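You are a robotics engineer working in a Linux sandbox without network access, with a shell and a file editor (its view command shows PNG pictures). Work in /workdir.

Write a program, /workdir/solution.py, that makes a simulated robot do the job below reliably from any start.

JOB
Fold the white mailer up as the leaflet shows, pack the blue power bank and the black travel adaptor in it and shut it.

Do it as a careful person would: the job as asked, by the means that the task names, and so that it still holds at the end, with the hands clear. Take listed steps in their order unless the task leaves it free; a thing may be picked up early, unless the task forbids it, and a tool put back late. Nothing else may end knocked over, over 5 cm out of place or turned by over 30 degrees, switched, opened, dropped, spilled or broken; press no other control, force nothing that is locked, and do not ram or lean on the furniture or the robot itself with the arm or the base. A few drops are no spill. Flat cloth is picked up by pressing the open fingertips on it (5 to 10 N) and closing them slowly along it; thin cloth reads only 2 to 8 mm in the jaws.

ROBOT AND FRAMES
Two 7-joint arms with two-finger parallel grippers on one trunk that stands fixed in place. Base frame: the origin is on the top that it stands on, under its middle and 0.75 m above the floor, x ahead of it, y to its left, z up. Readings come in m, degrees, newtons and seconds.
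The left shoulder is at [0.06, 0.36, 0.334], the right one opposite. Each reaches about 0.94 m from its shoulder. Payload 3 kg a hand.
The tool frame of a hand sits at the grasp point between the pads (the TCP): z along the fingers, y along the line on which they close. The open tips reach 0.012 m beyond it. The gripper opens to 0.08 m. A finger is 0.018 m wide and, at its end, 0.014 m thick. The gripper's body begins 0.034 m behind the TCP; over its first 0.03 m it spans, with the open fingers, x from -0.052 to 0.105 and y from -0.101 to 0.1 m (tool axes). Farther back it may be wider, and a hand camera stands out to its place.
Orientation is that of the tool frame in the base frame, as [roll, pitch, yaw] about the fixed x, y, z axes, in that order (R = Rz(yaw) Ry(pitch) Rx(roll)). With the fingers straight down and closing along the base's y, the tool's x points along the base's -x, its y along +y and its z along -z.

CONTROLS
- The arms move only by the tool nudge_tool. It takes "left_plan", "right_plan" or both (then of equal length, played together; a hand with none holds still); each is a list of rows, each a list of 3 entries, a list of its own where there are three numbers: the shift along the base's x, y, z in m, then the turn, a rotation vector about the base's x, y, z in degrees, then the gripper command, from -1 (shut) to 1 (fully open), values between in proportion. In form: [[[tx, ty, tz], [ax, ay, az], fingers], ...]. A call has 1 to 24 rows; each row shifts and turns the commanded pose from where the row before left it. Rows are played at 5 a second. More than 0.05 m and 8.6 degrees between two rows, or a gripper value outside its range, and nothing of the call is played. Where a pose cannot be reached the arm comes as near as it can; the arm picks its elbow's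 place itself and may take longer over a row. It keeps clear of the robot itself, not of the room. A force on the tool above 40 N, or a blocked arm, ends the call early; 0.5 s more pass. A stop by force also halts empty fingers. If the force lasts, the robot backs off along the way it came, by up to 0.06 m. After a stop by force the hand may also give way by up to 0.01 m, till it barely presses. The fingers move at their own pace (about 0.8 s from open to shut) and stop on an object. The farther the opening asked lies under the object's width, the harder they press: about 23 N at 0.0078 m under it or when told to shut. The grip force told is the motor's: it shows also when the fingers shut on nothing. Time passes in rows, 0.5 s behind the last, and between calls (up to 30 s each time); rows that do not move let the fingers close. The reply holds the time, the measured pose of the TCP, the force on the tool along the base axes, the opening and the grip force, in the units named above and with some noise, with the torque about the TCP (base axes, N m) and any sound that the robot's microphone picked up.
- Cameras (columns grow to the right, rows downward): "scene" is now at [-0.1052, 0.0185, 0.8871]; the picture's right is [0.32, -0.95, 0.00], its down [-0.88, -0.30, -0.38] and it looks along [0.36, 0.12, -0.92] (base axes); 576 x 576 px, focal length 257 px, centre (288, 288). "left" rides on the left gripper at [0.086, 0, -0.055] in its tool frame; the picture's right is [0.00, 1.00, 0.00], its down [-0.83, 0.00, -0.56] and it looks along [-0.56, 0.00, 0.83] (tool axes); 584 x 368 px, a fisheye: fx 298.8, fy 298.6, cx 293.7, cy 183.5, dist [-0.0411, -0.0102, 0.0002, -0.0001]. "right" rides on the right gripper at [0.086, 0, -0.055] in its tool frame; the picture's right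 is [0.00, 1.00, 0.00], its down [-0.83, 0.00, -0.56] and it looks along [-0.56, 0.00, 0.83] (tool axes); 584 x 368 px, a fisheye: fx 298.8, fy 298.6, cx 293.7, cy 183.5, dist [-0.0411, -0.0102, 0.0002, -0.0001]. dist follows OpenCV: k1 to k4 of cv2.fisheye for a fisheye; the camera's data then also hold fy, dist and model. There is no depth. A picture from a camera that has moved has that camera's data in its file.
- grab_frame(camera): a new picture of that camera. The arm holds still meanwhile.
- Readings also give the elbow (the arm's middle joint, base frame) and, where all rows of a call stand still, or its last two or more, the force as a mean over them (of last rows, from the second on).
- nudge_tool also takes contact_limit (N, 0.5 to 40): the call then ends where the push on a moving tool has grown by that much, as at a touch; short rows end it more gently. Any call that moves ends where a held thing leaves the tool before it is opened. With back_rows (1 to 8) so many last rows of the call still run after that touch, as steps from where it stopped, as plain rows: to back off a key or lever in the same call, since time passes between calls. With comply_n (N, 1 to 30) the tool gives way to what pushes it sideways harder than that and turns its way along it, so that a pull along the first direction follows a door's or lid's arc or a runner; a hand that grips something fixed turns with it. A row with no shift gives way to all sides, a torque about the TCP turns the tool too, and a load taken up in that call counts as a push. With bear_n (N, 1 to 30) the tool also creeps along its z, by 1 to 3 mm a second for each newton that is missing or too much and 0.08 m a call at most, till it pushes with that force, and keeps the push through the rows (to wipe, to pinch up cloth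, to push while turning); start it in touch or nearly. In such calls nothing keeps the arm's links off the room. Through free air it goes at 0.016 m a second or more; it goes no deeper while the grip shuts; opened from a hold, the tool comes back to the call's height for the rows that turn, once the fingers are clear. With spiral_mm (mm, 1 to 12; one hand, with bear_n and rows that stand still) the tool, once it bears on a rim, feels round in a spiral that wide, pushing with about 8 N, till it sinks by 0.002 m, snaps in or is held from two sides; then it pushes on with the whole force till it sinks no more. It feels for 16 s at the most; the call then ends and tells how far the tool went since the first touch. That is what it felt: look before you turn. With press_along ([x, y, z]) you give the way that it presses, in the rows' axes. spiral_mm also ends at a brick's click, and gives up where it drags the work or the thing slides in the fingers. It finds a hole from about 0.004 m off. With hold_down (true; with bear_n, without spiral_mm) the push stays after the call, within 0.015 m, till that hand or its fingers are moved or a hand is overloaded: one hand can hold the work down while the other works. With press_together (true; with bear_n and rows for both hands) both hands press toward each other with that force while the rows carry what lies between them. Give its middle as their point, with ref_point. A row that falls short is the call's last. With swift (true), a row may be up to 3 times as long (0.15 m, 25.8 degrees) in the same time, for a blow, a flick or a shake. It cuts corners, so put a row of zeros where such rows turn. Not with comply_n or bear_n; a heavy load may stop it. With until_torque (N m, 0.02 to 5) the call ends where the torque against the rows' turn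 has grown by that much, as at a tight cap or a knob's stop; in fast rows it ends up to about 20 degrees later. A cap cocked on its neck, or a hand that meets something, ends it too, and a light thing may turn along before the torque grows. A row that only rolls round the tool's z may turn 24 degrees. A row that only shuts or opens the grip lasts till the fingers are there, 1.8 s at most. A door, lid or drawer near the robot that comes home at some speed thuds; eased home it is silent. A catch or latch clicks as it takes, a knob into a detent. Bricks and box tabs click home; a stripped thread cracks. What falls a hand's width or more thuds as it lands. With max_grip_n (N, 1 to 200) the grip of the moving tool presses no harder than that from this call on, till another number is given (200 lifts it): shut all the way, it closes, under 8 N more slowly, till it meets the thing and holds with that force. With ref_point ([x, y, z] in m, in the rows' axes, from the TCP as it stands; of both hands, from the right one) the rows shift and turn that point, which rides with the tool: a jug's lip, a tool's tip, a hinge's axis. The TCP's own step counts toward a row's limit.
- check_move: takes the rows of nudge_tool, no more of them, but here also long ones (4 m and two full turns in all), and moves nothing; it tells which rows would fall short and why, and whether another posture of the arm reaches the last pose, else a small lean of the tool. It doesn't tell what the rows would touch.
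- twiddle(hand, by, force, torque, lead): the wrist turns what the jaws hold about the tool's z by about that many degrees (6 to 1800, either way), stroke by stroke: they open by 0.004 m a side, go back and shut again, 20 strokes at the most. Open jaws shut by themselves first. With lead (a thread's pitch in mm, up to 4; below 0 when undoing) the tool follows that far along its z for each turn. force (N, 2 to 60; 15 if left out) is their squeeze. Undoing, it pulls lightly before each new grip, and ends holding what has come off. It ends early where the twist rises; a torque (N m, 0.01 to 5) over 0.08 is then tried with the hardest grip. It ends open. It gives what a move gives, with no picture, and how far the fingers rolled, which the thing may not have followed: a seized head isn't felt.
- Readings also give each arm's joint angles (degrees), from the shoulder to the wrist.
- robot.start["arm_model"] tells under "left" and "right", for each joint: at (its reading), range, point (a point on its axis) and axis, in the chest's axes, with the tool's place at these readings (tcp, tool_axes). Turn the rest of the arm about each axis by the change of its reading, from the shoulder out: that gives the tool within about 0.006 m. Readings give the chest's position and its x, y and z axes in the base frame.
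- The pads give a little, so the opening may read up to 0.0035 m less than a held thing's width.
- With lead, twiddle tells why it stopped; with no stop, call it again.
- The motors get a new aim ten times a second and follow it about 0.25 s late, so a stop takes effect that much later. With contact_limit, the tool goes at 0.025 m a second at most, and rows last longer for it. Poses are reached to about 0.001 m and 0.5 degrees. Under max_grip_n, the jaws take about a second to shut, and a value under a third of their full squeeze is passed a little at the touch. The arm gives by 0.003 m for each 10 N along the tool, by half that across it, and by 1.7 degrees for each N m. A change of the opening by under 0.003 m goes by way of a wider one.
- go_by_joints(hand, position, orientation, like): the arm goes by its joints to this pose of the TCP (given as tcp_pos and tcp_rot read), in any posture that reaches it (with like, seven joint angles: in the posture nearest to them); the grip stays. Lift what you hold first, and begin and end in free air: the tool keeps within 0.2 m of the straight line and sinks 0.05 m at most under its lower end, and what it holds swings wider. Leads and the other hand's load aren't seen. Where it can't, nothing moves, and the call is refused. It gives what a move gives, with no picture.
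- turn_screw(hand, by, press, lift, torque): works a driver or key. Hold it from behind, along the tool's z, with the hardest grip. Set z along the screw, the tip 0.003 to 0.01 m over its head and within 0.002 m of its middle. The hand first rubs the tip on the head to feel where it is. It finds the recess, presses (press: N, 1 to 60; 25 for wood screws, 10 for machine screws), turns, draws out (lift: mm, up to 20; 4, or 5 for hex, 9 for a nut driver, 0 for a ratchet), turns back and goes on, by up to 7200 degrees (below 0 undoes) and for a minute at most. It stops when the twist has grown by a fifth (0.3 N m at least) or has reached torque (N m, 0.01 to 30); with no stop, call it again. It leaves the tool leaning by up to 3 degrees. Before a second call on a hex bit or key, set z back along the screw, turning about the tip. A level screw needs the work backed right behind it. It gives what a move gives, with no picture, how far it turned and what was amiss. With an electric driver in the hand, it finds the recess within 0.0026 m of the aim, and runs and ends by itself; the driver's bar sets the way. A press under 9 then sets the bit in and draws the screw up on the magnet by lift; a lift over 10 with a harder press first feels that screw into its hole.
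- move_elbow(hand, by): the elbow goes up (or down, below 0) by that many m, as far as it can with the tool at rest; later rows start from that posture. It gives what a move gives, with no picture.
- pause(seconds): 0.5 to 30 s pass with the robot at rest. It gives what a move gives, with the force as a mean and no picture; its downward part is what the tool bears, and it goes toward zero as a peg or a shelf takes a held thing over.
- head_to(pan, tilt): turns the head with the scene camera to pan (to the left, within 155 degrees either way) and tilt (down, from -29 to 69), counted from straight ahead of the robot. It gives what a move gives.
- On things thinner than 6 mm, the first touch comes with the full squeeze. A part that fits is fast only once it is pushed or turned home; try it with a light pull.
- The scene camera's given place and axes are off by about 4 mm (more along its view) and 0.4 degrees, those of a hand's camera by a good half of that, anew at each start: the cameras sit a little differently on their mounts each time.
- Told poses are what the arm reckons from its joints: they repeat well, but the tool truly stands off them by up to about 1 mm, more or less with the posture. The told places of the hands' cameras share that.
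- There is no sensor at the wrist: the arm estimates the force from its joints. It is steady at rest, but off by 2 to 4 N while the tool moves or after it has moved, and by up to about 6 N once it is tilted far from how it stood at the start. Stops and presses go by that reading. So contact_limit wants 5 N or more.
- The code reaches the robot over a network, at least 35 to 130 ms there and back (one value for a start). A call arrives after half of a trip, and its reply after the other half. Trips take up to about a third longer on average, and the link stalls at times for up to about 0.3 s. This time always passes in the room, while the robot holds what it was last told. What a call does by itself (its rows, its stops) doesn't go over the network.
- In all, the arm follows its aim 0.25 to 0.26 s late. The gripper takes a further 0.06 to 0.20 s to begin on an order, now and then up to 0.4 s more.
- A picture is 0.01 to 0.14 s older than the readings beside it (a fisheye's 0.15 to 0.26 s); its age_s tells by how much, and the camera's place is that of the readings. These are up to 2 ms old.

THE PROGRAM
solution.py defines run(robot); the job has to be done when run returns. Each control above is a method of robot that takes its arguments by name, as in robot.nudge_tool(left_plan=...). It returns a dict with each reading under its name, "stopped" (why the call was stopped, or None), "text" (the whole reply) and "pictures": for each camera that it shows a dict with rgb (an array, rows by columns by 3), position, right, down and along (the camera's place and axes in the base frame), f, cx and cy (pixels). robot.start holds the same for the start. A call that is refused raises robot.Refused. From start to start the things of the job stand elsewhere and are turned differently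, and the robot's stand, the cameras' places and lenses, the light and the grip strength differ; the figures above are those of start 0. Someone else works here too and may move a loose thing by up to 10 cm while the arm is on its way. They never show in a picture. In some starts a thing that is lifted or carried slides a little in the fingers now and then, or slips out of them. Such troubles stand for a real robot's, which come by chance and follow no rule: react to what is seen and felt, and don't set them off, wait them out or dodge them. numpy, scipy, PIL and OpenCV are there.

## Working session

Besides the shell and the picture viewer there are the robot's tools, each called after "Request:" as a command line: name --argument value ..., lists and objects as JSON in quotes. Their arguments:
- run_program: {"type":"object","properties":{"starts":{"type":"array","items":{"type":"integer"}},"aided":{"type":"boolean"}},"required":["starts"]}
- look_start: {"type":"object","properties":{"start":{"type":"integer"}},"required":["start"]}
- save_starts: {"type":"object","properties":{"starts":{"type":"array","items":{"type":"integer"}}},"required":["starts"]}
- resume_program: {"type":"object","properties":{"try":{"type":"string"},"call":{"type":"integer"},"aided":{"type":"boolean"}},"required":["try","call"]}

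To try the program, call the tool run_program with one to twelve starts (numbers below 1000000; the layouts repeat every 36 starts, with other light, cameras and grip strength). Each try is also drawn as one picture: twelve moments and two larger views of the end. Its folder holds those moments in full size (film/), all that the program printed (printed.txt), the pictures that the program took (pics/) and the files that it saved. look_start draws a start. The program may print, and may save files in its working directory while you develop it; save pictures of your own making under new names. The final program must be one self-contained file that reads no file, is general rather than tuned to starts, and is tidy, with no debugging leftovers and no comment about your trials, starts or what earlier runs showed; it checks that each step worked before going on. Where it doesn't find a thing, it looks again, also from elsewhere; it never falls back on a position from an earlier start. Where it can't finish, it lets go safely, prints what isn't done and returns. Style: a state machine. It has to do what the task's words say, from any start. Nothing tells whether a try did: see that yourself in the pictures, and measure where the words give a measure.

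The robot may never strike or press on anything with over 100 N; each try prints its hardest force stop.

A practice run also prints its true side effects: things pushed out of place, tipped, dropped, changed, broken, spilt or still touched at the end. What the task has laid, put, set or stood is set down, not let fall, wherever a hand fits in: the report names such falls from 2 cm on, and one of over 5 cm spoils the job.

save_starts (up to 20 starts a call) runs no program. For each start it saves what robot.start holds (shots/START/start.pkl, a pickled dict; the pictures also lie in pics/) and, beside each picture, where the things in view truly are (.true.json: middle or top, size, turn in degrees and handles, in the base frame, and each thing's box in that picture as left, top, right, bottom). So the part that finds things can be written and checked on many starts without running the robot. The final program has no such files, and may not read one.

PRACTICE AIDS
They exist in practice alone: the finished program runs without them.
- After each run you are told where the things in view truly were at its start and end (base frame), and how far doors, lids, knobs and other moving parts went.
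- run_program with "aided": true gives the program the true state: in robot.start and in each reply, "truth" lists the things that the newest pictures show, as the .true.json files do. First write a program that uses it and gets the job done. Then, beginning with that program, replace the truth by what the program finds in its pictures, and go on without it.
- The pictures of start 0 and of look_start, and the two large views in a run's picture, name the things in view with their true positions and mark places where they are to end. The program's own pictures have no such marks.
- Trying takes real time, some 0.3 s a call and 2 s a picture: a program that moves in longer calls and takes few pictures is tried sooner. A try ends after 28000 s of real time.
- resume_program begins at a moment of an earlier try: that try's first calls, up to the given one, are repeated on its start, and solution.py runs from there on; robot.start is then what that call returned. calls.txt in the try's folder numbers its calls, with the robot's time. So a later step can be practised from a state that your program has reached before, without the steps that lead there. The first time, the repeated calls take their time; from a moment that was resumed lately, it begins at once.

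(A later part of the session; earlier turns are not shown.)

```bash
cd /workdir; cat dev/src/a_geo.py dev/src/c_blank.py
```

```text
import math
import re
from collections import namedtuple

import cv2
import numpy as np
from scipy.spatial.transform import Rotation

# ---------------------------------------------------------------------------- geometry

Pose = namedtuple("Pose", "p R")
HANDS = ("left", "right")
SIDE = {"left": 1, "right": -1}
OTHER = {"left": "right", "right": "left"}
UP = np.array([0.0, 0.0, 1.0])
DOWN = np.diag([-1.0, 1.0, -1.0])
TIP = 0.0124
TIP_CORNERS = np.array([(x, y, TIP) for x in (-0.009, 0.009) for y in (-0.0145, 0.0145)])


class Trouble(Exception):
    """A step that did not work."""


def vec(*values):
    return np.array(values, float)


def heading(degrees):
    return vec(math.cos(math.radians(degrees)), math.sin(math.radians(degrees)), 0)


def bearing(v):
    return math.degrees(math.atan2(v[1], v[0]))


def wrap(degrees, middle=0.0):
    return (degrees - middle + 180) % 360 - 180 + middle


def about(axis, degrees):
    return Rotation.from_rotvec(np.asarray(axis) * degrees, degrees=True).as_matrix()


def turned(v, degrees):
    """Plane vectors turned about the origin; broadcasts."""
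    c, s = np.cos(np.radians(degrees)), np.sin(np.radians(degrees))
    return np.stack([c * v[..., 0] - s * v[..., 1], s * v[..., 0] + c * v[..., 1]], -1)


def attitude(yaw, lean=0.0, toward=0.0):
    """Fingers down with the camera on the side opposite to yaw, the wrist leaning toward a bearing."""
    return about(heading(toward + 90), lean) @ about(UP, yaw) @ DOWN


def extent(R, direction):
    """How far the shut fingertips stand out from the TCP along a direction."""
    return float((TIP_CORNERS @ R.T @ direction).max())


def tip_over(point, height, R):
    """The pose with the shut fingertips over a point and their lowest corner at a height."""
    p = vec(point[0], point[1], 0) - R[:, 2] * TIP
    p[2] = height + extent(R, -UP)
    return Pose(p, R)


def shifted(pose, shift):
    return Pose(pose.p + shift, pose.R)


def between(a, b):
    """The shift and the turn that lead from one pose to another."""
    return b.p - a.p, Rotation.from_matrix(b.R @ a.R.T).as_rotvec(degrees=True)




# ---------------------------------------------------------------------------- the blank and the room

# The mailer's frame: X along the front wall, Y from the middle of the bottom toward the lid.
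CARD = 0.003
HALF_OUTLINE = np.array([
    (0.012, -0.134), (0.090, -0.134), (0.090, -0.132), (0.121, -0.130), (0.146, -0.116), (0.146, -0.0628),
    (0.166, -0.0628), (0.166, -0.0588), (0.243, -0.056), (0.243, 0.056), (0.166, 0.0588), (0.166, 0.0628),
    (0.146, 0.0628), (0.146, 0.116), (0.121, 0.130), (0.090, 0.132), (0.082, 0.137), (0.093, 0.138), (0.105, 0.144),
    (0.121, 0.157), (0.133, 0.170), (0.145, 0.187), (0.145, 0.224), (0.082, 0.246), (0.082, 0.253), (0.0765, 0.253),
    (0.0765, 0.298), (0.071, 0.312), (0.057, 0.318)])
OUTLINE = np.vstack([HALF_OUTLINE, HALF_OUTLINE[::-1] * (-1, 1)])
MIDDLE = vec(0, 0.061)


class Place(namedtuple("Place", "x y yaw")):
    """Where a thing lies on the table."""

    def at(self, X=0.0, Y=0.0, z=0.0):
        return vec(self.x, self.y, z) + X * heading(self.yaw) + Y * heading(self.yaw + 90)

    def spread(self, points):
        return turned(points, self.yaw) + (self.x, self.y)

    def moved(self, shift):
        return Place(self.x + shift[0], self.y + shift[1], self.yaw)


Item = namedtuple("Item", "name width length height")
BANK = Item("blue power bank", 0.054, 0.1, 0.022)
ADAPTOR = Item("black travel adaptor", 0.05, 0.056, 0.026)
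ITEMS = (BANK, ADAPTOR)
Shape = namedtuple("Shape", "place angles")


def footprint(item, place):
    return place.spread(np.array([(-1, -1), (1, -1), (1, 1), (-1, 1)]) * (item.width / 2, item.length / 2))


class Room:
    """A map of the table: its bounds and what else lies on it."""

    CELL = 0.01
    CORNER = vec(-0.6, -1.0)
    SHAPE = (150, 210)

    def __init__(self, table, clutter):
        self.table = table
        self.clutter = clutter
        self.update([])

    @classmethod
    def cells(cls):
        return np.stack(np.indices(cls.SHAPE), -1) * cls.CELL + cls.CORNER

    def update(self, outlines):
        taken = self.clutter.astype(np.uint8)
        for outline in outlines:
            cv2.fillPoly(taken, [np.round((outline - self.CORNER) / self.CELL)[:, ::-1].astype(np.int32)], 1)
        self.free = self.CELL * (cv2.distanceTransform(1 - taken, cv2.DIST_L2, 5).clip(0, 100)
                                 - cv2.distanceTransform(taken, cv2.DIST_L2, 5))

    def distance(self, points):
        """From points to the nearest thing on the table."""
        index = np.clip(np.round((points[..., :2] - self.CORNER) / self.CELL), 0, np.array(self.SHAPE) - 1).astype(int)
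        return self.free[index[..., 0], index[..., 1]]

    def inside(self, points):
        """From points to the table's edge; below 0 beyond it."""
        x0, x1, y0, y1 = self.table
        x, y = points[..., 0], points[..., 1]
        return np.minimum(np.minimum(x - x0, x1 - x), np.minimum(y - y0, y1 - y))


# ---------------------------------------------------------------------------- planning how the flat blank slides

GYRATION = 0.15
PUSH_LENGTHS = vec(0.008, 0.016, 0.026, 0.04, 0.06, 0.08, 0.105, 0.13, 0.16, 0.19, 0.22, 0.25)
RIM = OUTLINE[[3, 4, 8, 9, 21, 22, 27, 28]]
RIM = np.vstack([RIM, RIM * (-1, 1), [(0, -0.134), (0, 0.318), (0.243, 0), (-0.243, 0)]]) - MIDDLE
Pushes = namedtuple("Pushes", "way turn shift tip")


def edge_pushes():
    """For seats of a fingertip round the blank and lengths of a push: how the blank and the tip move."""
    seats = []
    for a, b, count in (((0.035, -0.134), (0.095, -0.134), 3), ((0.146, -0.101), (0.146, -0.095), 1),
                        ((0.185, -0.058), (0.22, -0.057), 2), ((0.243, -0.035), (0.243, 0.035), 3),
                        ((0.22, 0.057), (0.185, 0.058), 2), ((0.146, 0.095), (0.146, 0.101), 1),
                        ((0.145, 0.205), (0.145, 0.21), 1), ((0.125, 0.231), (0.115, 0.2345), 1),
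                        ((0.0765, 0.285), (0.0765, 0.29), 1), ((0.04, 0.318), (0.0, 0.318), 2)):
        inward = heading(bearing(np.subtract(b, a)) + 90)[:2]
        seats += [(point - 0.012 * inward, inward, (-14, 0, 14)) for point in np.linspace(a, b, count)]
    for point, way, spread in (((0.158, -0.075), 135, 50), ((0.158, 0.075), -135, 50), ((0.127, 0.143), -174, 50),
                               ((0.089, 0.256), -145, 40)):
        seats.append((vec(*point), heading(way)[:2], np.linspace(-spread, spread, 5)))
    seats += [(point * (-1, 1), way * (-1, 1), slants) for point, way, slants in seats if point[0] > 1e-6]
    seat, way, force = np.array([(point - MIDDLE, way, turned(way, slant))
                                 for point, way, slants in seats for slant in slants]).transpose(1, 0, 2)
    spin = (seat[:, 0] * force[:, 1] - seat[:, 1] * force[:, 0]) / GYRATION ** 2
    spin[np.abs(spin) < 1e-3] = 1e-3
    speed = np.linalg.norm(force + spin[:, None] * turned(seat, 90), axis=1)
    turn = np.degrees((spin / speed)[:, None] * PUSH_LENGTHS)
    pole = (turned(force, 90) / spin[:, None])[:, None]
    shift = pole - turned(pole, turn)
    tip = np.concatenate([(seat - 0.03 * way)[:, None], seat[:, None], shift + turned(seat[:, None], turn)], 1)
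    return Pushes(way, turn, shift, tip)


PUSHES = edge_pushes()


def within_reach(hand, points, room):
    """Where an upright hand can work on the table."""
    radius = np.linalg.norm(points - FOOT[hand][:2], axis=-1)
    x, outward = points[..., 0], points[..., 1] * SIDE[hand]
    return ((radius > 0.32) & (radius < 0.72) & (x > np.where(outward > 0.15, 0.2, 0.15)) & (outward > -0.16)
            & (outward < 0.62) & (room.distance(points) > 0.035))


def plan_slide(place, goal, room):
    """The first move of a cheap series of pushes on the edge, which turn, and drags, which shift.

    Gives (None, shift, None) for a drag and (hand, path of the fingertip, bearing of its way in) for a push.
    """
    def middle(p):
        return np.r_[p.spread(MIDDLE), p.yaw]

    def risk(states):
        rim = states[:, None, :2] + turned(RIM[None], states[:, 2:])
        hit = np.maximum(0.02 - room.distance(rim).min(1), 0)
        overhang = np.maximum(-room.inside(rim).min(1) - 0.08, 0)
        return (hit / 0.015) ** 2 + (overhang / 0.04) ** 2

    start, end = middle(place), middle(goal)
    askew, way = abs(wrap(start[2] - end[2])), end[:2] - start[:2]
    if askew < 2 or askew < min(45, 250 * np.linalg.norm(way)) and risk(np.linspace(start, end, 4)[1:]).max() < 0.5:
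        return None, way, None
    spots = np.array([(x, y) for x in np.arange(0.11, 0.26, 0.035) for y in np.arange(-0.16, 0.17, 0.08)] + [end[:2]])
    states, cost, first = start[None], np.zeros(1), None
    best_cost, best_move = math.inf, None
    for _ in range(8):
        tips = states[:, None, None, :2] + turned(PUSHES.tip[None], states[:, 2][:, None, None])
        left, right = (np.logical_and.accumulate(within_reach(hand, tips, room), 2)[:, :, 2:] for hand in HANDS)
        i, j, k = np.nonzero(left | right)
        pushed = np.c_[states[i, :2] + turned(PUSHES.shift[j, k], states[i, 2]), states[i, 2] + PUSHES.turn[j, k]]
        risks = np.zeros(left.shape)
        risks[i, j, k] = risk(pushed)
        push_cost = cost[i] + 1 + np.maximum.accumulate(risks, 2)[i, j, k] + 0.6 * (PUSH_LENGTHS[k] / 0.25) ** 2
        use_right = right[i, j, k] & (~left[i, j, k] | (tips[i, j, 1, 1] + tips[i, j, k + 2, 1] > 0))
        m, n = np.indices((len(states), len(spots))).reshape(2, -1)
        dragged = np.c_[spots[n], states[m, 2]]
        way = np.linalg.norm((dragged - states[m])[:, :2], axis=1)
        drag_cost = (cost[m] + 0.7 + way / 0.1 + np.maximum(risk(dragged), risk((dragged + states[m]) / 2))
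                     + 10 * (way < 0.02))
        first = np.vstack([np.c_[j, k, use_right], np.c_[n, n * 0 - 1, n * 0]]) if first is None else first[np.r_[i, m]]
        states, cost = np.vstack([pushed, dragged]), np.r_[push_cost, drag_cost]
        askew = np.abs(wrap(states[:, 2] - end[2]))
        remainder = np.linalg.norm((states - end)[:, :2], axis=1) / 0.1
        total = cost + remainder + np.where(askew < 3.4, askew / 3.4, 50 + askew / 3)
        if total.min() < best_cost:
            best_cost, best_move = total.min(), first[total.argmin()]
        order = np.argsort(cost + 0.7 * remainder + askew / 17)[:3000]
        distinct = np.unique(np.round(states[order] / (0.03, 0.04, 11.5)).astype(int), axis=0, return_index=True)[1]
        keep = order[np.sort(distinct)[:30]]
        states, cost, first = states[keep], cost[keep], first[keep]
        if cost.min() + 1 > best_cost:
            break
    j, k, hand = best_move
    if k < 0:
        return None, spots[j] - start[:2], None
    return HANDS[hand], start[:2] + turned(PUSHES.tip[j, :k + 3], place.yaw), bearing(PUSHES.way[j]) + place.yaw
```

```bash
cd /workdir; cat dev/src/b_arm.py
```

```text
# ---------------------------------------------------------------------------- model of the arms

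FOOT = {"left": vec(0.06, 0.36, 0), "right": vec(0.06, -0.36, 0)}
JOINT_LOW = vec(-164, -99, -164, 6, -164, -33, -209)
JOINT_HIGH = vec(164, 99, 164, 174, 164, 179, 119)
LINKS = ((0, 0.333, 0), (0, 0, -90), (0, 0.316, 90), (0.0825, 0, 90), (-0.0825, 0.384, -90), (0, 0, 90),
         (0.088, 0, 90))
# Capsules (link, end, end, radius); link 7 is the tool frame.
CAPSULES = ((0, (0, 0, -0.27), (0, 0, -0.2), 0.075), (0, (0, 0, -0.15), (0, 0, 0), 0.06),
            (0, (0, -0.07, 0), (0, 0.07, 0), 0.06), (2, (0, 0, -0.22), (0, 0, -0.07), 0.06),
            (2, (0.0825, -0.06, 0), (0.0825, 0.06, 0), 0.055), (4, (0, 0, -0.32), (0, 0, -0.2), 0.055),
            (4, (0, -0.04, -0.2), (0, -0.085, -0.05), 0.04), (4, (0, 0, 0), (0, -0.08, 0), 0.05),
            (5, (0.088, -0.01, 0), (0.088, 0.04, 0), 0.046), (6, (0, 0, 0.06), (0, 0, 0.09), 0.045),
            (7, (0, -0.075, -0.068), (0, 0.075, -0.068), 0.034), (7, (0.04, 0, -0.09), (0.088, 0, -0.062), 0.022))
BALLS_EACH = 5
WRIST_BALLS = slice(6 * BALLS_EACH, None)
POST = np.array([(0, 0, 0.02, 0.05)] + [(x, 0, 0.085, 0.032) for x in (-0.08, -0.04, 0, 0.025, 0.048)]
                + [(-0.16 * (z - 0.1), 0, z, 0.022) for z in np.arange(0.12, 0.85, 0.03)])


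def link_frames(hand, q):
    m = -SIDE[hand]
    angles = np.radians([m * q[0], q[1], m * q[2], -q[3], m * q[4], 180 - q[5], m * q[6] + 180])
    frame, frames = np.eye(4), []
    frame[:3, 3] = FOOT[hand] + 0.001 * UP
    for (a, d, twist), angle in zip(LINKS, angles):
        ct, st = math.cos(math.radians(twist)), math.sin(math.radians(twist))
        c, s = math.cos(angle), math.sin(angle)
        frame = frame @ np.array([[c, -s, 0, a], [s * ct, c * ct, -st, -st * d], [s * st, c * st, ct, ct * d],
                                  [0, 0, 0, 1]])
        frames.append(frame)
    tool = frame.copy()
    tool[:3, 3] += 0.2072 * frame[:3, 2]
    return frames + [tool]


def polar(hand, pose):
    """A pose as seen from the arm's foot: bearing, radius, height, twist of the hand and its lean."""
    offset = pose.p - FOOT[hand]
    azimuth = bearing(offset)
    R = about(UP, -azimuth) @ pose.R
    axis = np.cross(UP, -R[:, 2])
    lean = axis * math.degrees(math.acos(np.clip(-R[2, 2], -1, 1))) / max(np.linalg.norm(axis), 1e-9)
    level = about(lean, -1) @ R
    twist = wrap(bearing(-level[:, 0]), -45 * SIDE[hand])
    return vec(azimuth, math.hypot(*offset[:2]), pose.p[2], twist, lean[0], lean[1])


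def from_polar(hand, values):
    azimuth, radius, height, twist, lean_x, lean_y = values
    R = about(UP, azimuth) @ about(vec(lean_x, lean_y, 0), 1) @ about(UP, twist) @ DOWN
    return Pose(FOOT[hand] + radius * heading(azimuth) + height * UP, R)


def posture(hand, pose):
    """Joint angles with the elbow up that reach a pose, or None."""
    m = -SIDE[hand]
    azimuth, _, _, twist, _, _ = polar(hand, pose)
    q = vec(m * azimuth, 15, 0, 145, 0, 20, np.clip(-m * twist, -205, 115))
    for i in range(40):
        frames = link_frames(hand, q)
        tool = frames[7]
        error = np.r_[pose.p - tool[:3, 3], 0.3 * Rotation.from_matrix(pose.R @ tool[:3, :3].T).as_rotvec()]
        if i > 8 and np.linalg.norm(error) < 1e-4:
            return q
        axes = np.array([f[:3, 2] for f in frames[:7]]) * vec(m, 1, m, -1, m, -1, m)[:, None]
        arms = tool[:3, 3] - np.array([f[:3, 3] for f in frames[:7]])
        jacobian = np.vstack([np.cross(axes, arms).T, 0.3 * axes.T])
        inverse = jacobian.T @ np.linalg.inv(jacobian @ jacobian.T + 1e-5 * np.eye(6))
        change = np.degrees(inverse @ error)
        if i < 8:
            change -= 0.6 * (np.eye(7) - inverse @ jacobian) @ (q * vec(0, 0, 1, 0, 1, 0, 0))
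        q = np.clip(q + change * min(1, 20 / max(np.abs(change).max(), 1e-9)), JOINT_LOW, JOINT_HIGH)
    return None


def balls(hand, q):
    """The arm as balls: rows of x, y, z, radius."""
    frames, rows = link_frames(hand, q), []
    for link, a, b, radius in CAPSULES:
        points = np.linspace(a, b, BALLS_EACH) @ frames[link][:3, :3].T + frames[link][:3, 3]
        rows.append(np.c_[points, np.full(BALLS_EACH, radius)])
    return np.vstack(rows)


def gap_between(a, b):
    return float((np.linalg.norm(a[:, None, :3] - b[None, :, :3], axis=2) - a[:, None, 3] - b[None, :, 3]).min())


def clearance(hand, q, other_q):
    """The least room between an arm and its own foot, the post and the other arm."""
    own = balls(hand, q)
    return min(gap_between(own[WRIST_BALLS], own[:3 * BALLS_EACH]), gap_between(own, POST),
               gap_between(own, balls(OTHER[hand], other_q)) - 0.015)


# ---------------------------------------------------------------------------- moving the arms

OPEN = 0.08
HOVER = 0.2
ROOMY = 0.33


def above(hand, pose, height):
    """The place at a height over a pose, moved away from the arm's foot where it would be cramped."""
    x, y, _ = pose.p - FOOT[hand]
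    if math.hypot(x, y) < ROOMY and (x > 0.09 or pose.p[1] * SIDE[hand] > 0.1):
        x, y = (math.sqrt(ROOMY ** 2 - y ** 2), y) if abs(y) < 0.25 else vec(x, y) * ROOMY / math.hypot(x, y)
    return Pose(FOOT[hand] + (x, y, height), pose.R)


def rest_pose(hand):
    return Pose(FOOT[hand] + vec(0.36, 0, 0.26), attitude(0))


REST_POSTURE = {hand: posture(hand, rest_pose(hand)) for hand in HANDS}


class Rig:
    """Keeps track of the commanded poses and turns paths of poses into rows."""

    def __init__(self, robot):
        self.robot = robot
        self.reading = robot.start
        self.aim = {hand: self.pose(hand) for hand in HANDS}
        self.opening = {hand: self.gap(hand) for hand in HANDS}
        self.walls = (-1.0, 1.0)
        self.clicks = 0

    def call(self, name, **arguments):
        reply = getattr(self.robot, name)(**arguments)
        if "time_s" in reply:
            self.reading = reply
            self.clicks += reply["text"].count("click")
        return reply

    def pose(self, hand):
        R = Rotation.from_euler("xyz", self.reading[hand + "_tcp_rot"], degrees=True).as_matrix()
        return Pose(vec(*self.reading[hand + "_tcp_pos"]), R)

    def joints(self, hand):
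        return vec(*self.reading[hand + "_joint angles"])

    def force(self, hand):
        return vec(*self.reading[hand + "_contact_force"])

    def gap(self, hand):
        return self.reading[hand + "_finger_gap"]

    def spaced(self, paths, step):
        """The paths cut into poses that lie no more than a row apart."""
        poses = {hand: [self.aim[hand]] for hand in paths}
        for i in range(max(len(path) for path in paths.values())):
            moves = {hand: between(poses[hand][-1], path[min(i, len(path) - 1)]) for hand, path in paths.items()}
            count = max(1, *(math.ceil(max(np.linalg.norm(shift) / step, np.linalg.norm(turn) / 8.4) - 1e-6)
                             for shift, turn in moves.values()))
            for hand, (shift, turn) in moves.items():
                p, R = poses[hand][-1]
                poses[hand] += [Pose(p + shift * k / count, about(turn, k / count) @ R) for k in range(1, count + 1)]
        return {hand: path[1:] for hand, path in poses.items()}

    def play(self, poses, options):
        """Plays poses as rows; gives the number of the row at which it stopped, or None."""
        count = len(next(iter(poses.values())))
        size = math.ceil(count / math.ceil(count / 24))
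        for first in range(0, count, size):
            plans = {}
            for hand, path in poses.items():
                part = [self.aim[hand]] + path[first:first + size]
                fingers = float(np.clip(2 * self.opening[hand] / OPEN - 1, -1, 1))
                plans[hand + "_plan"] = [[v.tolist() for v in between(a, b)] + [fingers] for a, b in zip(part, part[1:])]
                self.aim[hand] = part[-1]
            reply = self.call("nudge_tool", **plans, **options)
            if reply["stopped"] or "out of reach" in reply["text"]:
                self.aim.update({hand: self.pose(hand) for hand in (HANDS if reply["stopped"] else poses)})
                row = re.search(r"in row (\d+)", reply["stopped"] or "")
                return first + (int(row.group(1)) if row else size) - 1
        return None

    def move(self, paths, step=0.048, wait=0, **options):
        """Plays a pose or a list of poses for each hand named; False if it was stopped or fell short.

        A hand that stands by takes up its press again after a stop. After a mere jolt the rest is tried more slowly.
        """
        paths = {hand: [path] if isinstance(path, Pose) else path for hand, path in paths.items()}
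        standing = {hand: self.aim[hand] for hand in HANDS if hand not in paths}
        for attempt in range(3):
            poses = {hand: path + path[-1:] * wait for hand, path in self.spaced(paths, step).items()}
            row = self.play(poses, options)
            if row is None:
                return True
            reason = self.reading["stopped"] or ""
            jolt = "passed its limit" in reason and max(np.linalg.norm(self.force(hand)) for hand in HANDS) < 30
            for hand, press in standing.items():
                for _ in range(3):
                    if np.linalg.norm(self.aim[hand].p - press.p) > 0.0005:
                        self.play(self.spaced({hand: [press]}, 0.0015), {})
            if "contact_limit" in options or not (jolt or "left the tool" in reason):
                break
            off = sum(np.linalg.norm([pose.p - self.aim[hand].p for pose in path[:row + 1]], axis=1)
                      for hand, path in poses.items())
            paths = {hand: path[int(np.argmin(off)):] for hand, path in poses.items()}
            step = min(step, 0.02) / 2
        return False

    def must(self, paths, **options):
        if not self.move(paths, **options):
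            raise Trouble("a move was stopped or fell short")

    def feel(self, hand, pose, step=0.001, limit=5):
        """Moves a hand toward a pose; True if it touched something on the way."""
        return not self.move({hand: pose}, step=step, contact_limit=limit)

    def grip(self, hand, opening, **options):
        self.opening[hand] = opening
        self.move({hand: self.aim[hand]}, **options)

    def dwell(self, seconds=3):
        self.call("pause", seconds=seconds)

    def by(self, hand, shift, **options):
        return self.move({hand: shifted(self.aim[hand], shift)}, **options)

    def travel(self, hand, goal):
        """Takes a hand through free air by its joints, which also puts its elbow right."""
        q = posture(hand, goal)
        if q is None:
            raise Trouble("the %s hand does not reach there" % hand)
        if np.linalg.norm(self.aim[hand].p - goal.p) > 0.002 or np.abs(q - self.joints(hand)).max() > 8:
            try:
                reply = self.call("go_by_joints", hand=hand, position=goal.p.tolist(), like=q.tolist(),
                                  orientation=Rotation.from_matrix(goal.R).as_euler("xyz", degrees=True).tolist())
                self.aim[hand] = self.pose(hand) if reply["stopped"] else goal
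            except self.robot.Refused:
                self.swing(hand, goal)
        if np.linalg.norm(self.pose(hand).p - goal.p) > 0.005:
            self.must({hand: goal}, step=0.03)

    def passage(self, hand, goal):
        """The least room that an arm has on its way to a pose."""
        q = posture(hand, goal)
        way = [] if q is None else np.linspace(self.joints(hand), q, 9)[1:]
        return min((clearance(hand, step, self.joints(OTHER[hand])) for step in way), default=-1.0)

    def spread(self, goals):
        """Takes both hands to their poses, first the one that has more room."""
        for hand in sorted(goals, key=lambda name: -self.passage(name, goals[name])):
            if self.passage(hand, goals[hand]) < -0.012:
                self.rest(hand)
            self.travel(hand, goals[hand])

    def swing(self, hand, goal):
        """Takes a hand round its own foot."""
        ends = polar(hand, self.aim[hand]), polar(hand, goal)
        self.must({hand: [from_polar(hand, values) for values in np.linspace(*ends, 16)[1:]]})

    def hover(self, hand, pose, opening):
        self.opening[hand] = opening
        self.travel(hand, above(hand, pose, max(HOVER, pose.p[2] + 0.03)))

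    def descend(self, poses, over):
        """Brings hovering hands down to that far over their poses."""
        self.must({hand: [above(hand, pose, min(self.aim[hand].p[2], pose.p[2] + over + 0.02)),
                          shifted(pose, over * UP)] for hand, pose in poses.items()}, step=0.025)

    def leave(self, *hands, over=0.03):
        """Lifts hands straight up by that much, and then on to where they hover."""
        paths = {}
        for hand in hands:
            pose = self.aim[hand]
            clear = pose.p[2] + over + 0.02
            if pose.p[2] < HOVER - 0.01:
                paths[hand] = [shifted(pose, over / 2 * UP), shifted(pose, over * UP), above(hand, pose, clear),
                               above(hand, pose, max(HOVER, clear))]
        if paths:
            self.must(paths)

    def rest(self, *hands):
        for hand in hands:
            self.travel(hand, rest_pose(hand))

    def press(self, hand, pose):
        """Holds card down under fingertips that are to stand on it at a pose."""
        self.descend({hand: pose}, 0.003)
        self.must({hand: shifted(pose, -0.005 * UP)}, step=0.0015)

    def seat(self, poses):
        """Feels for the table under fingertips and sets them just clear of it; gives their heights."""
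        self.descend(poses, 0.003)
        self.must({hand: shifted(pose, -0.003 * UP) for hand, pose in poses.items()}, step=0.001, wait=2)
        felt = {hand: self.pose(hand).p[2] - pose.p[2] for hand, pose in poses.items()}
        if max(felt.values()) > 0.002:
            raise Trouble("a fingertip came down on something")
        heights = {hand: (height if height > -0.002 else 0.0004) + 0.0008 for hand, height in felt.items()}
        self.must({hand: shifted(pose, heights[hand] * UP) for hand, pose in poses.items()}, wait=1)
        return heights

    def let_go(self, *hands):
        """Opens what is pinched and takes the hands up."""
        for hand in hands:
            if self.aim[hand].p[2] < HOVER - 0.01:
                if self.gap(hand) > 0.0015:
                    self.grip(hand, min(OPEN, self.gap(hand) + 0.016), max_grip_n=200)
                self.by(hand, 0.04 * UP, step=0.01)
                self.move({hand: above(hand, self.aim[hand], max(HOVER, self.aim[hand].p[2]))}, step=0.025)

    def ease(self, hand, pose):
        """How far a pose keeps from the joints' ends and from the rest of the robot: 1 is ample, under 0 too little."""
        q = posture(hand, pose)
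        if q is None:
            return -1.0
        joints = min((q - JOINT_LOW).min(), (JOINT_HIGH - q).min() + 2, (q[5] + 4) * 1.2, (100 - abs(q[4])) / 2)
        room = clearance(hand, q, REST_POSTURE[OTHER[hand]])
        body = balls(hand, q)
        walls = min((body[:, 1] - body[:, 3]).min() - self.walls[0], self.walls[1] - (body[:, 1] + body[:, 3]).max())
        return min(1.0, (joints - 4) / 12, (room - 0.012) / 0.03, walls / 0.02)

    def can_work(self, hand, *poses):
        """Whether a hand comes down on the first of these poses and reaches them all with ease."""
        way = (above(hand, poses[0], HOVER), shifted(poses[0], 0.06 * UP))
        return all(self.ease(hand, pose) > 0.3 for pose in poses + way)
```

```bash
cd /workdir; cat dev/src/d1_view.py dev/src/d2_model.py dev/src/e_eyes.py
```

```text
# ---------------------------------------------------------------------------- pictures

FOOT_BALLS = np.array([(FOOT[hand][0] + x, FOOT[hand][1] + y, z, radius) for hand in HANDS for x, y, z, radius in (
    (0, 0, 0.03, 0.085), (-0.06, 0.035, 0.02, 0.065), (-0.06, -0.035, 0.02, 0.065), (-0.115, 0.045, 0.01, 0.05),
    (-0.115, -0.045, 0.01, 0.05), (-0.08, 0, 0.06, 0.06))])


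def finger_balls(pose, gap):
    points = np.array([(0, side * (gap / 2 + y), z) for side in (-1, 1)
                       for y, z in ((0.007, 0.005), (0.008, -0.008), (0.016, -0.02), (0.024, -0.03), (0.02, -0.042))])
    return np.c_[points @ pose.R.T + pose.p, np.full(len(points), 0.013)]


class View:
    """A picture with its camera, and a mask of the pixels that show the robot."""

    def __init__(self, camera, picture, arms, mount):
        """arms gives the joints, pose and gap of each hand; mount is the camera's shared correction, shift and turn."""
        self.camera, self.picture, self.mount = camera, picture, mount
        self.rgb = cv2.GaussianBlur(np.asarray(picture["rgb"], np.float32), (0, 0), 0.7) + 6
        logs = np.log(self.rgb)
        self.blueness = logs[..., 2] - logs[..., 0]
        self.greenness = logs[..., 1] - (logs[..., 0] + logs[..., 2]) / 2
        self.brightness = np.log(self.rgb.mean(2))
        self.whiteness = self.blueness + 0.5 * logs[..., 2]
        self.size = self.blueness.shape[::-1]
        self.clear = self.clear_of_robot(arms)

    def frame(self, change=0.0):
        """The camera's place, and its axes as rows."""
        axes = np.array([self.picture[name] for name in ("right", "down", "along")])
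        mount = self.mount + change
        return vec(*self.picture["position"]) + mount[:3] @ axes, about(mount[3:], 1).T @ axes

    def lens(self, angle):
        """The distance from the picture's centre, in focal lengths, of a ray at that angle to the axis."""
        if "dist" not in self.picture:
            return np.tan(np.minimum(angle, 1.4))
        angle = np.minimum(angle, 1.5)
        return angle * (1 + angle ** 2 * np.polyval(self.picture["dist"][::-1], angle ** 2))

    def project(self, points, change=0.0):
        position, axes = self.frame(change)
        x, y, z = np.moveaxis((points - position) @ axes.T, -1, 0)
        radius = np.hypot(x, y) + 1e-9
        scale, c = self.lens(np.arctan2(radius, z)) / radius, self.picture
        return np.stack([c["f"] * x * scale + c["cx"], c.get("fy", c["f"]) * y * scale + c["cy"]], -1) - 0.5

    def rays(self, pixels):
        c = self.picture
        x, y = (pixels[..., 0] + 0.5 - c["cx"]) / c["f"], (pixels[..., 1] + 0.5 - c["cy"]) / c.get("fy", c["f"])
        radius, angles = np.hypot(x, y) + 1e-9, np.linspace(0, 1.4, 400)
        angle = np.interp(radius, self.lens(angles), angles)
        return np.stack([np.sin(angle) * x / radius, np.sin(angle) * y / radius, np.cos(angle)], -1) @ self.frame()[1]

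    def on_plane(self, pixels, height):
        position, rays = self.frame()[0], self.rays(pixels)
        return position + rays * ((height - position[2]) / np.minimum(rays[..., 2:], -0.05))

    def clear_of_robot(self, arms):
        parts = [POST[POST[:, 2] < (0.7 if self.camera == "scene" else 1)], FOOT_BALLS]
        for hand, (joints, pose, gap) in arms.items():
            body = balls(hand, joints) + (0, 0, 0, 0.006)
            parts += [body[:6 * BALLS_EACH] if hand == self.camera else body, finger_balls(pose, gap)]
        parts = np.vstack(parts)
        pixels = np.moveaxis(np.indices((self.size[1] // 4, self.size[0] // 4))[::-1], 0, -1) * 4 + 1.5
        offsets = parts[:, :3] - self.frame()[0]
        limits = np.sqrt(np.maximum((offsets ** 2).sum(1) - parts[:, 3] ** 2, 1e-6))
        clear = (self.rays(pixels) @ offsets.T < limits).all(-1)
        if self.camera != "scene":
            clear &= (np.linalg.norm(pixels - vec(*self.size) / 2, axis=-1) < 280) & (pixels[..., 1] < 0.87 * self.size[1])
        clear = cv2.resize(clear.astype(np.uint8), self.size, interpolation=cv2.INTER_NEAREST)
        return cv2.erode(clear, np.ones((5, 5), np.uint8), borderValue=0).astype(np.float32)

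    @staticmethod
    def sample(image, pixels):
        flat = pixels.reshape(-1, 2).astype(np.float32)
        rows = np.concatenate([flat, np.zeros((-len(flat) % 1024, 2), np.float32)]).reshape(-1, 1024, 2)
        return cv2.remap(image, rows, None, cv2.INTER_LINEAR).ravel()[:len(flat)].reshape(pixels.shape[:-1])

    def shows(self, pixels):
        return self.sample(self.clear, pixels) > 0.5


# ---------------------------------------------------------------------------- the mailer as hinged panels

def panel_table():
    """For each panel, in the flat blank: its parent, the way out from its hinge, the hinge's distance, its corners."""
    def whole(*half):
        return list(half) + [(-X, Y) for X, Y in half[::-1]]

    table = {"bottom": (None, (0, 0), 0, whole((0.093, -0.0615), (0.093, 0.0615))),
             "front": ("bottom", (0, -1), 0.0615, whole((0.003, -0.124), (0.012, -0.134), (0.09, -0.134), (0.09, -0.0615))),
             "back": ("bottom", (0, 1), 0.0615, whole((0.09, 0.0615), (0.09, 0.134))),
             "lid": ("back", (0, 1), 0.134, whole((0.082, 0.134), (0.082, 0.254))),
             "tuck": ("lid", (0, 1), 0.254, whole((0.0765, 0.254), (0.0765, 0.298), (0.071, 0.312), (0.057, 0.319)))}
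    ear = [(0.09, 0.0645), (0.146, 0.0655), (0.146, 0.116), (0.121, 0.13), (0.09, 0.132)]
    wing = [(0.082, 0.137), (0.093, 0.138), (0.105, 0.144), (0.121, 0.157), (0.133, 0.17), (0.145, 0.187),
            (0.145, 0.224), (0.082, 0.246)]
    for hand in HANDS:
        for name, parent, hinge, corners in (
                ("wing", "lid", 0.082, wing), ("back ear", "back", 0.09, ear),
                ("front ear", "front", 0.09, [(X, -Y) for X, Y in ear[::-1]]),
                ("outer", "bottom", 0.093, [(0.093, -0.0628), (0.166, -0.0628), (0.166, 0.0628), (0.093, 0.0628)]),
                ("top", hand + " outer", 0.166, [(0.166, -0.0588), (0.173, -0.0588), (0.173, 0.0588), (0.166, 0.0588)]),
                ("inner", hand + " top", 0.173, [(0.173, -0.0588), (0.243, -0.056), (0.243, 0.056), (0.173, 0.0588)])):
            table[hand + " " + name] = (parent, (-SIDE[hand], 0), hinge,
                                        [(-SIDE[hand] * X, Y) for X, Y in corners][::-SIDE[hand]])
    return table


PANELS = panel_table()
NAMES = list(PANELS)
PARENTS = [NAMES.index(parent) if parent else None for parent, _, _, _ in PANELS.values()]
BOUNDS = np.array([(np.min(corners, 0), np.max(corners, 0)) for _, _, _, corners in PANELS.values()], np.float32)
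FLAT = dict.fromkeys(NAMES[1:], 0.0)
Rim = namedtuple("Rim", "panel point outward cut")


def panel_rims():
    """Points along the panels' borders, with the way outward and whether the card is cut or creased there."""
    rows = []
    for index, (name, (_, _, _, corners)) in enumerate(PANELS.items()):
        hinges = [(way, distance) for other, (parent, way, distance, _) in PANELS.items() if parent and name in (other, parent)]
        for a, b in zip(np.array(corners), np.roll(corners, -1, 0)):
            cut = not any(abs(a @ way - distance) + abs(b @ way - distance) < 1e-6 for way, distance in hinges)
            count = round(np.linalg.norm(b - a) / 0.01)
            rows += [(index, np.r_[a + (b - a) * (k + 0.5) / count, CARD / 2], heading(bearing(b - a) - 90), cut)
                     for k in range(count)]
    return Rim(*map(np.array, zip(*rows)))


RIMS = panel_rims()


def as_state(shape):
    """A shape as numbers: x, y, yaw and the angles, so that panel i turns by entry i + 2."""
    return vec(*shape.place, *(shape.angles[name] for name in NAMES[1:]))


def as_shape(state):
    return Shape(Place(*state[:3].tolist()), dict(zip(NAMES[1:], state[3:].tolist())))


def branch(name):
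    """The numbers of the rim points that move with a panel."""
    members = [NAMES.index(name)]
    for index, parent in enumerate(PARENTS):
        members += [index] * (parent in members)
    return np.flatnonzero(np.isin(RIMS.panel, members))


def panel_frames(states):
    """For rows of states: the turn and the shift that take each panel from the flat blank to its place."""
    turns = [Rotation.from_rotvec(states[:, 2:3] * UP, degrees=True).as_matrix()]
    shifts = [np.c_[states[:, :2], np.zeros(len(states))]]
    for index, (_, way, distance, _) in list(enumerate(PANELS.values()))[1:]:
        hinge = vec(way[0] * distance, way[1] * distance, CARD / 2)
        fold = Rotation.from_rotvec(states[:, index + 2, None] * vec(way[1], -way[0], 0), degrees=True).as_matrix()
        turns.append(turns[PARENTS[index]] @ fold)
        shifts.append(shifts[PARENTS[index]] + (turns[PARENTS[index]] - turns[-1]) @ hinge)
    return np.stack(turns, 1), np.stack(shifts, 1)


def rim_points(view, frames, chosen):
    """Where the rim of the card's face toward the camera lies, with its way along and its way outward."""
    turns, shifts = (part[:, RIMS.panel[chosen]] for part in frames)
    points = (turns @ RIMS.point[chosen, :, None])[..., 0] + shifts
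    outward, normals = (turns @ RIMS.outward[chosen, :, None])[..., 0], turns[..., 2]
    toward = view.frame()[0] - points
    facing = (normals * toward).sum(-1) / np.linalg.norm(toward, axis=-1)
    return points + CARD / 2 * np.sign(facing)[..., None] * normals, np.cross(normals, outward), outward, facing


def rim_pixels(view, frames, chosen):
    """Rim points in a picture, the way outward there, and whether white card has to end there visibly."""
    points, along, outward, facing = rim_points(view, frames, chosen)
    pixels = view.project(points)
    across = turned(view.project(points + 0.001 * along) - pixels, 90) * np.sign(facing)[..., None]
    across /= np.linalg.norm(across, axis=-1, keepdims=True) + 1e-9
    eye = view.frame()[0]
    reach = (points + 0.0035 * outward - eye).astype(np.float32)
    distance = np.linalg.norm(reach, axis=-1)
    local_eye = ((eye - frames[1])[:, :, None] @ frames[0]).astype(np.float32) - np.float32(CARD / 2) * UP.astype(np.float32)
    local_ray = reach[:, None] @ frames[0].astype(np.float32)
    share = -local_eye[..., 2] / np.where(np.abs(local_ray[..., 2]) < 1e-6, 1e-6, local_ray[..., 2])
    hit = (RIMS.panel[chosen] != np.arange(len(NAMES))[:, None]) & (share > 0)
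    for axis in (0, 1):
        spot = local_eye[..., axis] + share * local_ray[..., axis]
        hit &= (spot > BOUNDS[:, 0, axis, None] - 0.0015) & (spot < BOUNDS[:, 1, axis, None] + 0.0015)
    hidden = (hit & (share < 1 + 0.005 / distance[:, None])).any(1)
    brown = RIMS.cut[chosen] & ((outward * reach).sum(-1) < -0.3 * distance) & (view.camera != "scene")
    return pixels, across, view.shows(pixels) & ~hidden & (brown | ~hit.any(1)) & (np.abs(facing) > 0.1)


def edge_strength(view, pixels, across, reach):
    """How steeply white falls off outward, at each whole step within reach of the pixels; 1 is a clear edge."""
    steps = np.arange(-reach - 1, reach + 2, dtype=np.float32)
    values = view.sample(view.whiteness, pixels[..., None, :] + steps[:, None] * across[..., None, :])
    return (values[..., :-2] - values[..., 2:]) / 0.16


def support(views, states, chosen, reach=2):
    """For each state: how many of the edges that it predicts are there, and how many it predicts."""
    frames, found, due = panel_frames(states), 0, 0
    for view in views:
        pixels, across, sharp = rim_pixels(view, frames, chosen)
        strength = np.clip(edge_strength(view, pixels, across, reach), 0, 1)
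        nearness = 1 - 0.4 * (np.arange(-reach, reach + 1) / reach) ** 2
        weight = sharp * (0.5 if view.camera == "scene" else 1)
        found, due = found + ((strength * nearness).max(-1) * weight).sum(1), due + weight.sum(1)
    return found, due


def edge_errors(view, state, reach):
    """For the edges found near a state: their rim points, pixels, the way across, their offsets and weights."""
    chosen = np.arange(len(RIMS.panel))
    pixels, across, sharp = (part[0] for part in rim_pixels(view, panel_frames(state[None]), chosen))
    strength = edge_strength(view, pixels, across, reach + 1)
    before, at, after = strength[:, :-2], strength[:, 1:-1], strength[:, 2:]
    steps = np.arange(-reach, reach + 1)
    merit = np.minimum(at, 1.5) * ((at >= before) & (at > after)) * (1 - 0.6 * (steps / reach) ** 2)
    best = (chosen, merit.argmax(1))
    offsets = steps[best[1]] + 0.5 * (after - before)[best] / np.maximum((2 * at - before - after)[best], 1e-6)
    good = sharp & (merit[best] > 0.3)
    weights = np.minimum(at[best], 1) * np.where(RIMS.cut, 1, 0.4) / (1 + (offsets / (0.4 * reach)) ** 2)
    return chosen[good], pixels[good], across[good], offsets[good], weights[good]


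def refine(views, state, reaches=(5, 3, 2, 2), flat=False, cameras=()):
    """Fits a state to the edges near it; the mounts of the cameras named are corrected along with it."""
    count = 3 if flat else len(state)
    units = np.r_[0.001, 0.001, 0.2, np.full(len(state) - 3, 0.5)]
    mount_units = vec(0.001, 0.001, 0.001, 0.1, 0.1, 0.1)
    stiffness = np.r_[np.full(3, 0.01), np.full(count - 3, 0.03), np.full(6 * len(cameras), 0.3)]
    mounts = {view.camera: view.mount for view in views}
    for reach in reaches:
        normal, gradient = np.diag(stiffness), np.zeros(len(stiffness))
        frames = panel_frames(state + np.diag(units)[:count])
        for view in views:
            chosen, pixels, across, offsets, weights = edge_errors(view, state, reach)
            rows = np.zeros((len(stiffness), len(chosen)))
            rows[:count] = ((view.project(rim_points(view, frames, chosen)[0]) - pixels) * across).sum(-1)
            if view.camera in cameras:
                points = rim_points(view, panel_frames(state[None]), chosen)[0][0]
                first = count + 6 * cameras.index(view.camera)
                rows[first:first + 6] = [((view.project(points, change) - pixels) * across).sum(-1)
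                                         for change in np.diag(mount_units)]
            normal += rows * weights @ rows.T
            gradient += rows * weights @ offsets
        for k, camera in enumerate(cameras):
            gradient[count + 6 * k:count + 6 * k + 6] -= 0.3 * mounts[camera] / mount_units
        change = np.linalg.solve(normal, gradient)
        state = state + np.r_[change[:count], np.zeros(len(state) - count)] * units
        for camera, part in zip(cameras, change[count:].reshape(-1, 6)):
            mounts[camera] += part * mount_units
    return state


# ---------------------------------------------------------------------------- looking

FOLDED_OUTLINE = np.array([(-0.095, -0.065), (0.095, -0.065), (0.095, 0.19), (-0.095, 0.19)])


def lookout(hand, x, y, z, yaw):
    """A pose for a hand's camera, given for the left hand and mirrored for the right."""
    return above(hand, Pose(vec(x, y * SIDE[hand], 0), attitude(yaw * SIDE[hand])), z)


class Eyes:
    """Takes the pictures and remembers where the things are."""

    def __init__(self, rig):
        self.rig = rig
        self.room = None
        self.shape = None
        self.places = {}
        self.views = []
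        self.looked = None

    def shoot(self, *cameras):
        self.rig.dwell(0.5)
        return [self.view(camera, self.rig.call("grab_frame", camera=camera)["pictures"][camera]) for camera in cameras]

    def look_from(self, x, y, z, yaw, middle=0.0):
        self.rig.opening.update(left=OPEN, right=OPEN)
        self.rig.move({hand: self.rig.aim[hand] for hand in HANDS})
        self.rig.spread({hand: lookout(hand, x, y + middle * SIDE[hand], z, yaw) for hand in HANDS})
        return self.shoot("scene", *HANDS)

    def survey(self):
        """Maps the table and finds the three things."""
        rig = self.rig
        views = [self.view(camera, picture) for camera, picture in rig.robot.start["pictures"].items()
                 if rig.reading is rig.robot.start]
        rig.call("head_to", pan=0, tilt=69)
        views += self.look_from(0.42, 0.45, 0.33, 110) + self.look_from(0.36, 0.2, 0.33, -90)
        self.read_room(views)
        rig.walls = (self.room.table[2] - 0.05, self.room.table[3] + 0.05)

    def room_for(self, mover, only_tall=False):
        """The map with all that is in the way of an item or, for None, of the mailer."""
        outlines = [footprint(item, place) for item, place in self.places.items() if item != mover]
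        if mover and self.shape.angles["front"] > 45:
            outlines.append(self.shape.place.spread(FOLDED_OUTLINE))
        elif mover and not only_tall:
            outlines.append(self.shape.place.spread(OUTLINE))
        self.room.update(outlines)
        return self.room

    # ------------------------------------------------------------------------ the items

    def forget(self, item):
        self.places.pop(item, None)

    def item(self, item):
        """Where an item lies; it is searched for if that is not known."""
        for where in ((0.42, 0.36, 0.3, 0), (0.42, 0.45, 0.33, 110), (0.33, 0.15, 0.33, -90), (0.42, 0.2, 0.33, -150),
                      (0.4, 0.4, 0.38, 60)):
            if item not in self.places:
                self.read_item(item, self.look_from(*where))
        if item not in self.places:
            raise Trouble("the %s is not to be seen" % item.name)
        return self.places[item]

    def item_near(self, item, place, hand):
        """Where a hand's camera sees an item, turned as little as may be against the place given."""
        self.forget(item)
        self.read_item(item, self.shoot(hand))
        if item not in self.places:
            raise Trouble("the %s is not where it was" % item.name)
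        return self.places[item]._replace(yaw=wrap(2 * (self.places[item].yaw - place.yaw)) / 2 + place.yaw)

    def packed(self):
        """The items that the last look shows inside the mailer, with their X in it."""
        return self.read_packed(self.views)

    # ------------------------------------------------------------------------ the mailer

    def expect(self, place):
        self.shape = self.shape._replace(place=place)

    def blank(self):
        """The flat blank's place, wherever it lies."""
        self.rig.rest(*HANDS)
        self.read_blank(self.shoot("scene"))
        return self.shape.place

    def calibrate(self):
        """Finds how the cameras sit on their mounts, from pictures of the flat blank from all sides."""
        views = self.look_from(0.31, 0.15, 0.29, -90)
        for hand in HANDS:
            self.rig.rest(OTHER[hand])
            for where in ((0.25, 0.03, 0.27, -180), (0.2, 0.03, 0.27, -10)):
                self.rig.travel(hand, lookout(hand, *where))
                views += self.shoot(hand)
        self.read_mounts(views)

    def look(self):
        """The mailer's place and the angles of its creases."""
        if self.looked is not self.rig.reading:
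            self.views = self.look_from(0.31, 0.15, 0.29, -90, float(np.clip(self.shape.place.y, -0.1, 0.1)))
            self.read_shape(self.views)
            self.looked = self.rig.reading
        return self.shape

    def glance(self, hand):
        """The mailer's shape as it is seen in the midst of the work."""
        self.read_shape(self.shoot("scene", hand))
        return self.shape

    def confirm(self, hand):
        if not self.still_there(self.shoot(hand)):
            raise Trouble("the mailer lies elsewhere now")
```

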